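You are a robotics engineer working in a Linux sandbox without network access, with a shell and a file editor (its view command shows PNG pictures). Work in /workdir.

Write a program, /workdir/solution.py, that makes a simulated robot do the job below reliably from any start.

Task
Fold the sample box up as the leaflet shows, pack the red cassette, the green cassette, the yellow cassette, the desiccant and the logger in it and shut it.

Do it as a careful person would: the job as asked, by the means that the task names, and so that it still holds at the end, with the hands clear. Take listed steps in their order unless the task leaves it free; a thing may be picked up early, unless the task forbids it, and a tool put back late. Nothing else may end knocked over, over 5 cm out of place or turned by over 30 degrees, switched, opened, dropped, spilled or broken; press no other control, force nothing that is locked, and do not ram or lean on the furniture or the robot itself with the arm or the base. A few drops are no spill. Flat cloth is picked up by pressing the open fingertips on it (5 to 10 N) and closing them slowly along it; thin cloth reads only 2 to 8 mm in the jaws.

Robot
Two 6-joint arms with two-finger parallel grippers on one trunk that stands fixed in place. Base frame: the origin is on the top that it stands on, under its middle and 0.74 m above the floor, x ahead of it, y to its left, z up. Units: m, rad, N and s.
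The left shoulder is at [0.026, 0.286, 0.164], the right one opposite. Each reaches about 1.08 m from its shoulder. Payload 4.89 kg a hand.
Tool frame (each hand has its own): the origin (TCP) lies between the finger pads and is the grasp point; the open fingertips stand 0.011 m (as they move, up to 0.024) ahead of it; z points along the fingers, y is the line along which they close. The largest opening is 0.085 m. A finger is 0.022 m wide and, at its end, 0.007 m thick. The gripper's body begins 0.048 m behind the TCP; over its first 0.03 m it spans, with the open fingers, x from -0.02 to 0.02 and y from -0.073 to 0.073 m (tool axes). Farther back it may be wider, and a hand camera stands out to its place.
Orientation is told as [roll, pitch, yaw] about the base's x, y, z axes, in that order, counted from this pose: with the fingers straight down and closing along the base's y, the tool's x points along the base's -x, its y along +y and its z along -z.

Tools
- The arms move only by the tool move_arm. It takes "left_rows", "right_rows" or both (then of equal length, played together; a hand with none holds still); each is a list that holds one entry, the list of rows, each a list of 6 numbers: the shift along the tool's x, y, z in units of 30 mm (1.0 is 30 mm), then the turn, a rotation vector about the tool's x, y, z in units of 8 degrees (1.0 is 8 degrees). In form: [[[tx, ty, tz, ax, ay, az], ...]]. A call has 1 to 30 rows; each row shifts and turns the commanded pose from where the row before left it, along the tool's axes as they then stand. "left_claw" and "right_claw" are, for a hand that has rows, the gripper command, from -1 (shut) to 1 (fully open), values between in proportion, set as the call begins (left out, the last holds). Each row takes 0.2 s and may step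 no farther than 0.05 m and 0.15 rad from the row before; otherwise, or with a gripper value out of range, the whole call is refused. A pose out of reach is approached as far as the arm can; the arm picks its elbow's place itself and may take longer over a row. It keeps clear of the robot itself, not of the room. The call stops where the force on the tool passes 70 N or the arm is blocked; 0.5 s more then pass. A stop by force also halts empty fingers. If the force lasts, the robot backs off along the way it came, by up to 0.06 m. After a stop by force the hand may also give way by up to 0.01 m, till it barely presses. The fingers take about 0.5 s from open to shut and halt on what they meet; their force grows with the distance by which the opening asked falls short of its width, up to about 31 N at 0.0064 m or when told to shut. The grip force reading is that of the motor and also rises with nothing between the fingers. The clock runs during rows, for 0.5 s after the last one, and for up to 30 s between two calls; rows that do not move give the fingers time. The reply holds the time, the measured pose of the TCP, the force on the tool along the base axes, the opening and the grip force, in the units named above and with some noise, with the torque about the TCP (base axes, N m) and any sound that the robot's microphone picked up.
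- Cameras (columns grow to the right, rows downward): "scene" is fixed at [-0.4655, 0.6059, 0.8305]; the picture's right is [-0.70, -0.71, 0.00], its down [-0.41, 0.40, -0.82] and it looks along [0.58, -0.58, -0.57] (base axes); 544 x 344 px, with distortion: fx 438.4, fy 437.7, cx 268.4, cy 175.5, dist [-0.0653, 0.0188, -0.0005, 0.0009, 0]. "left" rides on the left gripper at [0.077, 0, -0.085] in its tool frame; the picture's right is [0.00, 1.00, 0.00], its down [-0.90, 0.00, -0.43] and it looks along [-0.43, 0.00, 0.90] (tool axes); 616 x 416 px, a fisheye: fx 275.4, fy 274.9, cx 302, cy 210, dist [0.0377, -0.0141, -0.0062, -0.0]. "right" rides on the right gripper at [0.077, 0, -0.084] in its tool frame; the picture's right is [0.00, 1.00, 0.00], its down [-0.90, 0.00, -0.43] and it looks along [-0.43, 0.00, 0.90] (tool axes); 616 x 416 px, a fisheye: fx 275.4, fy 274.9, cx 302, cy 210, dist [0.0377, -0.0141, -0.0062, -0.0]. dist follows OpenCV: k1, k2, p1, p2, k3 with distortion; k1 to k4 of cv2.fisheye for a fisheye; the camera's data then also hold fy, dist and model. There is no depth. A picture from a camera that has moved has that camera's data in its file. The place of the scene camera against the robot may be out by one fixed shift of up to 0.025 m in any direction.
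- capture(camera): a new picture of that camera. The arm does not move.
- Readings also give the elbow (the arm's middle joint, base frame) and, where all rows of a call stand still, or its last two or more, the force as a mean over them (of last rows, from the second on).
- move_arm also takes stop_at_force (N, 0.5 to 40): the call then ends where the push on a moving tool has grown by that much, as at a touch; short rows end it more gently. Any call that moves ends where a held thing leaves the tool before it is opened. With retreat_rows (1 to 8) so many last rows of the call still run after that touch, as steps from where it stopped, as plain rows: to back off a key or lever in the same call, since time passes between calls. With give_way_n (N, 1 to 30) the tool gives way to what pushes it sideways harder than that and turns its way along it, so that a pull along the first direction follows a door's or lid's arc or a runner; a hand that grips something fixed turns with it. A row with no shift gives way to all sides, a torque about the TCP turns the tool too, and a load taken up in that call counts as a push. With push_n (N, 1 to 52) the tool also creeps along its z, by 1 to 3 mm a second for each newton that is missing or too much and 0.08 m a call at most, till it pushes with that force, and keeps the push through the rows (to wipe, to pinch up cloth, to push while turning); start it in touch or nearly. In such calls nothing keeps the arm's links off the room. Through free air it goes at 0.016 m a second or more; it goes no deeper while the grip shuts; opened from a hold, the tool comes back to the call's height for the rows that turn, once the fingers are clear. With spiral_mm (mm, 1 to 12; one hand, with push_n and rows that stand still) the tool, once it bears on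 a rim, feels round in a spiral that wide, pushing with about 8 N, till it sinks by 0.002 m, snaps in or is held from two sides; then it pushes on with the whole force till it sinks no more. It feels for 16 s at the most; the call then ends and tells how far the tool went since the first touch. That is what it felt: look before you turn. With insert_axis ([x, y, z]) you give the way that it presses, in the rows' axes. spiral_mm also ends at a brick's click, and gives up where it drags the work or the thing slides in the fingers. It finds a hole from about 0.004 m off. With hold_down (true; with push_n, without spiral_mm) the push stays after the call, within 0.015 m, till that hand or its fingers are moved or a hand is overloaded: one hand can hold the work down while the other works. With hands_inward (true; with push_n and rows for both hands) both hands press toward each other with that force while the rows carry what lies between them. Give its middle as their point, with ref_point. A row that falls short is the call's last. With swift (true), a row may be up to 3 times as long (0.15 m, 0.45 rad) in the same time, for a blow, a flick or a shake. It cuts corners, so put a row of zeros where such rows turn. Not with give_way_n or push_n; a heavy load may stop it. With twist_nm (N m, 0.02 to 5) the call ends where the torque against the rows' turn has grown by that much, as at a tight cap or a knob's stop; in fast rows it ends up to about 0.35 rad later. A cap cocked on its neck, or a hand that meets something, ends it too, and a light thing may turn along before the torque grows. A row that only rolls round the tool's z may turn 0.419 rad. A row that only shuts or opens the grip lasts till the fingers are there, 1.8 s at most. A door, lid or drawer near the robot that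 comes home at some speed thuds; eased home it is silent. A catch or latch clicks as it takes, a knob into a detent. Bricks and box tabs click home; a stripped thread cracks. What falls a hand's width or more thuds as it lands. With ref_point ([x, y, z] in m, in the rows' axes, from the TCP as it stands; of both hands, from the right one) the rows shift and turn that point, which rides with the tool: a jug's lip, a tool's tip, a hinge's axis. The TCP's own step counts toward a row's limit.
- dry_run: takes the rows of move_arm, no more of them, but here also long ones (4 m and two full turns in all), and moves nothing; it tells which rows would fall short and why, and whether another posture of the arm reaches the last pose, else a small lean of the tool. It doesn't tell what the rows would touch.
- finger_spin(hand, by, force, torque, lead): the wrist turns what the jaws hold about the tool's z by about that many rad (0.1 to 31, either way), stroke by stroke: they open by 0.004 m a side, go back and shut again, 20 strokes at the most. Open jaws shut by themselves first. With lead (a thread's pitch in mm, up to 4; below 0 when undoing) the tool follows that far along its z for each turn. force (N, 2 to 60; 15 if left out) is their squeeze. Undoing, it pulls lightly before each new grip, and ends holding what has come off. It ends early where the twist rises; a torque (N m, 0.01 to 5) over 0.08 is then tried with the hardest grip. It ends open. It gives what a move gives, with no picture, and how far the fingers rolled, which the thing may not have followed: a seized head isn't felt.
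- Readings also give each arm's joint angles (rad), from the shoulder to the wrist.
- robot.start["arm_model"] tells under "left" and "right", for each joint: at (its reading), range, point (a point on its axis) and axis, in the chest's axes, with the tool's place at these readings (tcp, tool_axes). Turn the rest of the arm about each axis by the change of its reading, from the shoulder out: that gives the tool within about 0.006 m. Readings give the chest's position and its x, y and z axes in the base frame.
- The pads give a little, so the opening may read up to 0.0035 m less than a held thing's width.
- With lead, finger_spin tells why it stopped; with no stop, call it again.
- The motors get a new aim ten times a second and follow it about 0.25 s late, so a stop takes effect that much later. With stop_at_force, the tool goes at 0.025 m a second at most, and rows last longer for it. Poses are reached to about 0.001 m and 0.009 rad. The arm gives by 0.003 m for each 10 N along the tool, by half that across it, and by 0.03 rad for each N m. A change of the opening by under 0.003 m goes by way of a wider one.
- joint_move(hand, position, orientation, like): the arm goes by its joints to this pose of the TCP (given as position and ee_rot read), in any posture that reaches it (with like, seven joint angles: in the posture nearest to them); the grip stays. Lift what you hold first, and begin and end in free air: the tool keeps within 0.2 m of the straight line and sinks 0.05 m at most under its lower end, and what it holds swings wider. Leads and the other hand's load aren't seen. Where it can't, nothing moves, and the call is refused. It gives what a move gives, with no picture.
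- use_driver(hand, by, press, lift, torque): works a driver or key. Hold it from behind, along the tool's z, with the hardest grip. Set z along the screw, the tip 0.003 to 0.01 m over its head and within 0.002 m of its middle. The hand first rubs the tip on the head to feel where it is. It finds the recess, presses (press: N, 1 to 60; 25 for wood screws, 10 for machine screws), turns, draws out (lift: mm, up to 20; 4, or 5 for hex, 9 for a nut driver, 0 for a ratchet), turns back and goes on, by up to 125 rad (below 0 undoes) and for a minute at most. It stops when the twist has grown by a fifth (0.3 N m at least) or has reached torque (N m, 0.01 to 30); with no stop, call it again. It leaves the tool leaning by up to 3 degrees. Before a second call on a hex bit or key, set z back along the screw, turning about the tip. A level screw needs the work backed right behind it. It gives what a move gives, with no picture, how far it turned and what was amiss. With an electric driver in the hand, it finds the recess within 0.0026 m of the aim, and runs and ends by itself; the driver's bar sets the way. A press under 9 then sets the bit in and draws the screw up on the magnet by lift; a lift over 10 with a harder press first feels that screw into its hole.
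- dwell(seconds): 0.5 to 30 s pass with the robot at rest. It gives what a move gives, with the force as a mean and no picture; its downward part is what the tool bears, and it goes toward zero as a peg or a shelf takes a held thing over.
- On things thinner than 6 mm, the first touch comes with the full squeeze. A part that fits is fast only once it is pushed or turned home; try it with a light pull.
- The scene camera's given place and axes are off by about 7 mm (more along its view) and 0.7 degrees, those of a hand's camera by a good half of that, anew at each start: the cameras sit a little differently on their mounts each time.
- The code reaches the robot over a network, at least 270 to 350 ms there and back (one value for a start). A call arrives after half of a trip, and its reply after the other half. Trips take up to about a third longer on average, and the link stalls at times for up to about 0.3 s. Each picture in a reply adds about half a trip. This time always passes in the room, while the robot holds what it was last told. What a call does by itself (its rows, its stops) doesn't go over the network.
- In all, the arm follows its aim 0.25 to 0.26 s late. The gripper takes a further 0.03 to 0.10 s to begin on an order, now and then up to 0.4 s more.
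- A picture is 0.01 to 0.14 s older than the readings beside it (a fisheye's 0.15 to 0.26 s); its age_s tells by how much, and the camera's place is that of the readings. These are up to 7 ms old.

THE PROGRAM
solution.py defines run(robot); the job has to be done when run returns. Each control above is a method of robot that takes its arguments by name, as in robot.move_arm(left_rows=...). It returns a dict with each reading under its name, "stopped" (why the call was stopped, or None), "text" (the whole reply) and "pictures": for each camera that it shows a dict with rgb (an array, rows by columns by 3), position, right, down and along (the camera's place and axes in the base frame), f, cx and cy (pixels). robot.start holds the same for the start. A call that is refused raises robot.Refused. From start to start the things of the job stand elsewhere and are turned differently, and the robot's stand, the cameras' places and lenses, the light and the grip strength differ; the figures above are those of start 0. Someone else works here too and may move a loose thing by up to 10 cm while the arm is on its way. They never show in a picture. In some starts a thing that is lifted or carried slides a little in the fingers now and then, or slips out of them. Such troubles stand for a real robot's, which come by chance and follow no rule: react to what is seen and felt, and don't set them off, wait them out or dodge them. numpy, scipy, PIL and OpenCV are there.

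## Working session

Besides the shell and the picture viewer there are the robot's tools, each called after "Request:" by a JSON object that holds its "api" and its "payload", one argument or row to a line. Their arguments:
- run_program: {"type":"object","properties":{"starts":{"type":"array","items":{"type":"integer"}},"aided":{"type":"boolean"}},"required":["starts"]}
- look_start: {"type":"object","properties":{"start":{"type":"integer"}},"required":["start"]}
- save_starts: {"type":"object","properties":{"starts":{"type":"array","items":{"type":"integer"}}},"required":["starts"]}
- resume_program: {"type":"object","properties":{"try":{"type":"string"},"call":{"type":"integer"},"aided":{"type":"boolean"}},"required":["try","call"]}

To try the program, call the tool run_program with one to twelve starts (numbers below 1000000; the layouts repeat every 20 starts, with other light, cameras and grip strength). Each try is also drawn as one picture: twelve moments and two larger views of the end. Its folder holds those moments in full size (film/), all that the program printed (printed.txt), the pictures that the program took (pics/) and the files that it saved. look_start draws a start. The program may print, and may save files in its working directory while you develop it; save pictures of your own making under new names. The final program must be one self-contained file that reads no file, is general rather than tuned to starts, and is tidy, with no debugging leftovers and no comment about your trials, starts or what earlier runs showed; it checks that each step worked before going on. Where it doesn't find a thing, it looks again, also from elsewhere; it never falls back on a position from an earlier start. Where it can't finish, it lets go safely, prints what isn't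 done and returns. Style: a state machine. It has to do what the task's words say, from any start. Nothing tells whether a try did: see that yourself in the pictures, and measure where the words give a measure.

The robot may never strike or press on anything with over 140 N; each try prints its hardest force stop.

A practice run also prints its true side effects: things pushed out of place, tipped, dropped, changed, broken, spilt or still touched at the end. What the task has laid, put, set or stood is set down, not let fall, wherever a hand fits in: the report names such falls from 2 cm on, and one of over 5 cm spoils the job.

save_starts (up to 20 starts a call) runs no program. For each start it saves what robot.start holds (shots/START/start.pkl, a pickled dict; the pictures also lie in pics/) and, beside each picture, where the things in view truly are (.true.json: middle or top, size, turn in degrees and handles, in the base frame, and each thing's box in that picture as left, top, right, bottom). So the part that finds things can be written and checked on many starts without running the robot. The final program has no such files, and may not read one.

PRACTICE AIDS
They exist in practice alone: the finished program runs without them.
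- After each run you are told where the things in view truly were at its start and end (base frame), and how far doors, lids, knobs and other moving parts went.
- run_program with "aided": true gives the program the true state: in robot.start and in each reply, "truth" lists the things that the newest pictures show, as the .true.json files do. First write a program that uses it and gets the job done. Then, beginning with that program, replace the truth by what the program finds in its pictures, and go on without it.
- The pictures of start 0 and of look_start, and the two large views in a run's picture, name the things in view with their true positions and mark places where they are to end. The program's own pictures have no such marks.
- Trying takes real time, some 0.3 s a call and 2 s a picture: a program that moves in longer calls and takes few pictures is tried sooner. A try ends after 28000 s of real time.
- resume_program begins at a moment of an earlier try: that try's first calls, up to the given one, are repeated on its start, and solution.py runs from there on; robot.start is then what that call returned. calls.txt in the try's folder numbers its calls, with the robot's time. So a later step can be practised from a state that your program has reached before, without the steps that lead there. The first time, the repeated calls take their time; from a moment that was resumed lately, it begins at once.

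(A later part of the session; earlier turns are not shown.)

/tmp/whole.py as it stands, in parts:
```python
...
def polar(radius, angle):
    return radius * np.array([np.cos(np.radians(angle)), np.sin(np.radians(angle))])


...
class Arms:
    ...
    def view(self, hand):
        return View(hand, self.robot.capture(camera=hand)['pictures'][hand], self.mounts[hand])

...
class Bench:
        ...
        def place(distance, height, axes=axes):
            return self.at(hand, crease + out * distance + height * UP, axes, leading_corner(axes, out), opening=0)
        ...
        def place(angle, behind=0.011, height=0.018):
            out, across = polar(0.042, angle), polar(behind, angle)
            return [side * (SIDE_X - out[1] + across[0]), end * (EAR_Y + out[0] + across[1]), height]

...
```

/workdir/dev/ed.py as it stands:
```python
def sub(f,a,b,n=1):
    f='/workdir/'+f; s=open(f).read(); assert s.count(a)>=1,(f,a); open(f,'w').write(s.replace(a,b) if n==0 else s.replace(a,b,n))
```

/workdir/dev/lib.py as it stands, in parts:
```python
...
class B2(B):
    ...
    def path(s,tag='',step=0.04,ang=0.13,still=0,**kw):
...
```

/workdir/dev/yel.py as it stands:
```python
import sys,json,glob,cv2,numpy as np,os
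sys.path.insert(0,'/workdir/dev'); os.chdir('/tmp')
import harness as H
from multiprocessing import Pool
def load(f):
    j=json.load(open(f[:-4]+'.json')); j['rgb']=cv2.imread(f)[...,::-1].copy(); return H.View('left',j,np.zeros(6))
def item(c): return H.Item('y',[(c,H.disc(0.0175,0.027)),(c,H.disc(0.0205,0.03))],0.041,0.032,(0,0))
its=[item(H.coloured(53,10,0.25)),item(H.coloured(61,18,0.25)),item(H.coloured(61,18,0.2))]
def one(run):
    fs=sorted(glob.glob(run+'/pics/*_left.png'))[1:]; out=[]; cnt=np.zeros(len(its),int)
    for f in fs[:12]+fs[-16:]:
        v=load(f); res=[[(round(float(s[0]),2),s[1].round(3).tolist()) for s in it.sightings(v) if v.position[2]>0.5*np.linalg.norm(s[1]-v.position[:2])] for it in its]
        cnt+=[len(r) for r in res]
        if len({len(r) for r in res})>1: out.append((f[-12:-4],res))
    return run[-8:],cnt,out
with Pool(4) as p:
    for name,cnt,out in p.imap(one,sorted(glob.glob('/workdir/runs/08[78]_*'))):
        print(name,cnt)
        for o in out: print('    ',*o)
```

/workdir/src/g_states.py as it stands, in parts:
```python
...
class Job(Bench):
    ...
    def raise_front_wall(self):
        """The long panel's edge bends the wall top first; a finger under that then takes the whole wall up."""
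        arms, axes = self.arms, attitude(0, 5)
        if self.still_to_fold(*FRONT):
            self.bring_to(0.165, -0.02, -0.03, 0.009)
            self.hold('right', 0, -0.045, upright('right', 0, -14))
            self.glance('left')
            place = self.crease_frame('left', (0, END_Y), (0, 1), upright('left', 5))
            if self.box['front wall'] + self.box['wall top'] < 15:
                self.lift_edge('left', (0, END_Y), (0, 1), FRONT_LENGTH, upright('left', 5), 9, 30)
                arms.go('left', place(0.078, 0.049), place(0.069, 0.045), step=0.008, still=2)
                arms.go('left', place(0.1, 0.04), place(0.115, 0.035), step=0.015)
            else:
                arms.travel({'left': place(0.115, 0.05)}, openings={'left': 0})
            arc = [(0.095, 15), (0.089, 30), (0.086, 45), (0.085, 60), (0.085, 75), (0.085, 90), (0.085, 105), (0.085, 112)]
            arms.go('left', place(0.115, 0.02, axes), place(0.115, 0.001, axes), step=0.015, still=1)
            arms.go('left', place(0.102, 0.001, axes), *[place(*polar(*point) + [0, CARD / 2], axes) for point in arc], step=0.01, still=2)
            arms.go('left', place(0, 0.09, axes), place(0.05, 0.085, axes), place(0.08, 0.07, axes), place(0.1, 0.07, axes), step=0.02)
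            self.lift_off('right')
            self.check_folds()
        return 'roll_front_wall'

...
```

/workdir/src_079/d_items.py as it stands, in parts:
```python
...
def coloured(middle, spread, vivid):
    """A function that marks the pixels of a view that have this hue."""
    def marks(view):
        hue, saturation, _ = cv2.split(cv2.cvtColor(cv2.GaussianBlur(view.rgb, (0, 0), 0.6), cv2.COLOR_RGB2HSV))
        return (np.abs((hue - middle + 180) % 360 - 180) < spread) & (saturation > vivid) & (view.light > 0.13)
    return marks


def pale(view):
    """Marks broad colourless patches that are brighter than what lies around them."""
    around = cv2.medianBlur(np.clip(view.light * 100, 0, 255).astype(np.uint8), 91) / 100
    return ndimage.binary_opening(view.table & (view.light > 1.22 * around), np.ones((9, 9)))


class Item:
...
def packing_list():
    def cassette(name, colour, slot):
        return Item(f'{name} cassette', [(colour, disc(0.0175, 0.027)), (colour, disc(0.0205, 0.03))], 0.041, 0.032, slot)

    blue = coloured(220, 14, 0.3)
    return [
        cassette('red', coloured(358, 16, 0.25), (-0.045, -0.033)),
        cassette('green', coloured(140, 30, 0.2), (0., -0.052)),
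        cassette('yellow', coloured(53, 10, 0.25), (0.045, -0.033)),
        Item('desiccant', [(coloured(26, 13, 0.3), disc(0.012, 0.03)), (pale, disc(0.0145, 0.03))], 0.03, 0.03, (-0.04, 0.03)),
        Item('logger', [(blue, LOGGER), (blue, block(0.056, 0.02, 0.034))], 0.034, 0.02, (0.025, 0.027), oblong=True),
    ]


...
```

```bash
cd /workdir; python - <<'E'
import sys; sys.path.insert(0,'dev')
from ed import sub
sub('src/g_states.py',"""            arms.go('left', place(0.102, 0.001, axes), *[place(*polar(*point) + [0, CARD / 2], axes) for point in arc], step=0.01, still=2)
""","""            arms.go('left', place(0.105, 0.001, axes), place(0.098, 0.012, axes), step=0.003)
            arms.go('left', *[place(*polar(*point) + [0, CARD / 2], axes) for point in arc], step=0.01, still=2)
""")
sub('src/d_items.py','''def pale(view):''','''def yellow(view):
    """Marks yellow, which turns greenish and pale where glare saturates the red channel."""
    return coloured(53, 10, 0.25)(view) | coloured(66, 14, 0.19)(view) & (view.picture['rgb'][..., 0] > 245)


def pale(view):''')
sub('src/d_items.py',"cassette('yellow', coloured(53, 10, 0.25), ","cassette('yellow', yellow, ")
sub('dev/yel.py',"its=[item(H.coloured(53,10,0.25)),item(H.coloured(61,18,0.25)),item(H.coloured(61,18,0.2))]","its=[item(H.coloured(53,10,0.25)),item(H.yellow)]")
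sub('dev/yel.py',"'/workdir/runs/08[78]_*'","'/workdir/runs/08[78]_*')+glob.glob('/workdir/runs/07[49]_*'")
sub('dev/yel.py',"print(name,cnt)","out and print(name,cnt)")
E
OMP_NUM_THREADS=1 timeout 550 python dev/yel.py
cat > solution.py <<'E'
import sys; sys.path.insert(0,'/workdir/dev')
def run(robot):
    import fw
    fw.go(robot,[[(0.112,0.001),(0.109,0.001),(0.107,0.001),(0.105,0.001)],[(0.1035,0.0035),(0.102,0.006),(0.1005,0.008),(0.099,0.01),(0.098,0.012)],fw.ARC])
E
```

```text
_start77 [19 20]
     039_left [[(0.92, [0.143, 0.106])], [(0.87, [0.108, 0.1]), (0.92, [0.143, 0.106])]]
start119 [ 9 22]
     013_left [[(0.83, [0.257, 0.2])], [(0.98, [0.268, 0.231]), (0.83, [0.257, 0.2])]]
     018_left [[(0.86, [0.268, 0.208])], [(0.94, [0.266, 0.238]), (0.86, [0.268, 0.208])]]
     026_left [[], [(0.99, [0.263, 0.226])]]
     028_left [[(0.85, [0.29, -0.118])], [(0.85, [0.29, -0.118]), (0.98, [0.263, 0.222])]]
     039_left [[(0.8, [0.286, 0.226])], [(0.99, [0.259, 0.23]), (0.8, [0.286, 0.226])]]
     507_left [[], [(0.95, [0.208, 0.062])]]
     513_left [[], [(0.97, [0.222, 0.063])]]
     528_left [[], [(0.92, [0.219, 0.063])]]
     534_left [[], [(0.99, [0.221, 0.065])]]
     536_left [[], [(0.92, [0.22, 0.063])]]
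     540_left [[], [(0.9, [0.217, 0.064])]]
     550_left [[], [(0.74, [0.204, 0.066])]]
     554_left [[], [(0.9, [0.216, 0.059])]]
```

Request:
{"api": "resume_program", "payload": {
  "try": "088_start113",
  "call": 205,
  "aided": true
}}

```text
start 113: the program ran to its end; ended at 494 s after 3 calls; force stops 0; side effects: sample box is still touched; sample box inner is still touched; picture: runs/093_start113/film.png
truly, at the start (base frame, m): sample box middle [0.191, -0.213, 0.002], turned 174.0 degrees; red cassette middle [0.397, 0.074, 0.016], turned 12.0 degrees; sample box inside top [0.191, -0.215, 0.003], turned 174.0 degrees; green cassette middle [0.227, 0.189, 0.016], turned 30.0 degrees; yellow cassette middle [0.384, 0.243, 0.016], turned -166.0 degrees; desiccant middle [0.606, 0.063, 0.015], turned 25.0 degrees; logger middle [0.358, 0.156, 0.01], turned -140.0 degrees; leaflet middle [0.464, -0.27, 0.133], turned -107.0 degrees; salt pot middle [0.459, 0.165, 0.03], turned -79.0 degrees; weighing dish middle [0.579, 0.325, 0.012], turned -95.0 degrees; spare beaker middle [0.518, 0.045, 0.048], turned -93.0 degrees; sample box left side middle [0.297, -0.225, 0.002], turned to 0.0 degrees (shut 90.0, open 0.0); sample box left front ear middle [0.309, -0.114, 0.002], turned to -0.0 degrees (shut 90.0, open 0.0); sample box left back ear middle [0.284, -0.336, 0.002], turned to 0.0 degrees (shut 90.0, open 0.0)
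truly, at the end (base frame, m): sample box middle [0.171, -0.019, 0.001], turned -179.0 degrees; red cassette middle [0.397, 0.074, 0.016], turned 12.0 degrees; green cassette middle [0.32, 0.301, 0.016], turned 28.0 degrees; yellow cassette middle [0.384, 0.243, 0.016], turned -166.0 degrees; desiccant middle [0.606, 0.063, 0.015], turned 25.0 degrees; logger middle [0.358, 0.156, 0.01], turned -140.0 degrees; sample box inner wall middle [0.17, 0.045, 0.072], turned to 9.6 degrees (shut 90.0, open 0.0); sample box wall top middle [0.17, 0.067, 0.054], turned to 42.5 degrees (shut 90.0, open 0.0); sample box back wall middle [0.172, -0.131, 0.002], turned to 0.4 degrees (shut 90.0, open 0.0); sample box left back ear middle [0.236, -0.103, 0.035], turned to 87.8 degrees (shut 90.0, open 0.0); sample box right back ear middle [0.106, -0.103, 0.036], turned to 89.0 degrees (shut 90.0, open 0.0); sample box front wall middle [0.17, 0.068, 0.027], turned to 88.3 degrees (shut 90.0, open 0.0); sample box right front ear middle [0.105, 0.057, 0.036], turned to 102.9 degrees (shut 90.0, open 0.0); sample box left front ear middle [0.234, 0.059, 0.035], turned to 101.2 degrees (shut 90.0, open 0.0); sample box left side middle [0.261, -0.018, 0.025], turned to 69.5 degrees (shut 90.0, open 0.0); sample box right side middle [0.079, -0.02, 0.025], turned to 66.3 degrees (shut 90.0, open 0.0)
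truly, parts that move: sample box left side turns from 90 (shut) to 0 (open) degrees: 0 at the start, 0 to 69.5 on the way, 69.5 at the end; sample box left front ear turns from 90 (shut) to 0 (open) degrees: -0 at the start, -0 to 101.2 on the way, 101.2 at the end; sample box left back ear turns from 90 (shut) to 0 (open) degrees: 0 at the start, 0 to 87.8 on the way, 87.8 at the end; sample box inner wall turns from 90 (shut) to 0 (open) degrees: 3 at the start, 3 to 9.6 on the way, 9.6 at the end; sample box back wall turns from 90 (shut) to 0 (open) degrees: 0.4 at the start, 0.4 to 0.4 on the way, 0.4 at the end; sample box wall top turns from 90 (shut) to 0 (open) degrees: 23.9 at the start, 23.9 to 42.5 on the way, 42.5 at the end; sample box right back ear turns from 90 (shut) to 0 (open) degrees: 89 at the start, 89 to 89 on the way, 89 at the end; sample box front wall turns from 90 (shut) to 0 (open) degrees: 0.2 at the start, -0.1 to 88.3 on the way, 88.3 at the end
start out 114.8 z 1.4 [ 0. -1.  0.] IW=3 WT=24
 out 105.1 z 1.4 [1. 4. 2.] IW=3 WT=24
 out 98.1 z 12.4 [-1.  3.  1.] IW=6 WT=35
 out -31.7 z 80.3 [-1.  1.  2.] FW=88 IW=10 WT=42
```

```bash
cd /workdir; cat src/*.py > solution.py; cp solution.py sol_094.py; diff sol_087.py solution.py; python -c "import solution"
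```

```text
344a345,349
> def yellow(view):
>     """Marks yellow, which turns greenish and pale where glare saturates the red channel."""
>     return coloured(53, 10, 0.25)(view) | coloured(66, 14, 0.19)(view) & (view.picture['rgb'][..., 0] > 245)
> 
> 
435c440
<         cassette('yellow', coloured(53, 10, 0.25), (0.045, -0.033)),
---
>         cassette('yellow', yellow, (0.045, -0.033)),
1271c1276,1277
<             arms.go('left', place(0.102, 0.001, axes), *[place(*polar(*point) + [0, CARD / 2], axes) for point in arc], step=0.01, still=2)
---
>             arms.go('left', place(0.105, 0.001, axes), place(0.098, 0.012, axes), step=0.003)
>             arms.go('left', *[place(*polar(*point) + [0, CARD / 2], axes) for point in arc], step=0.01, still=2)
```

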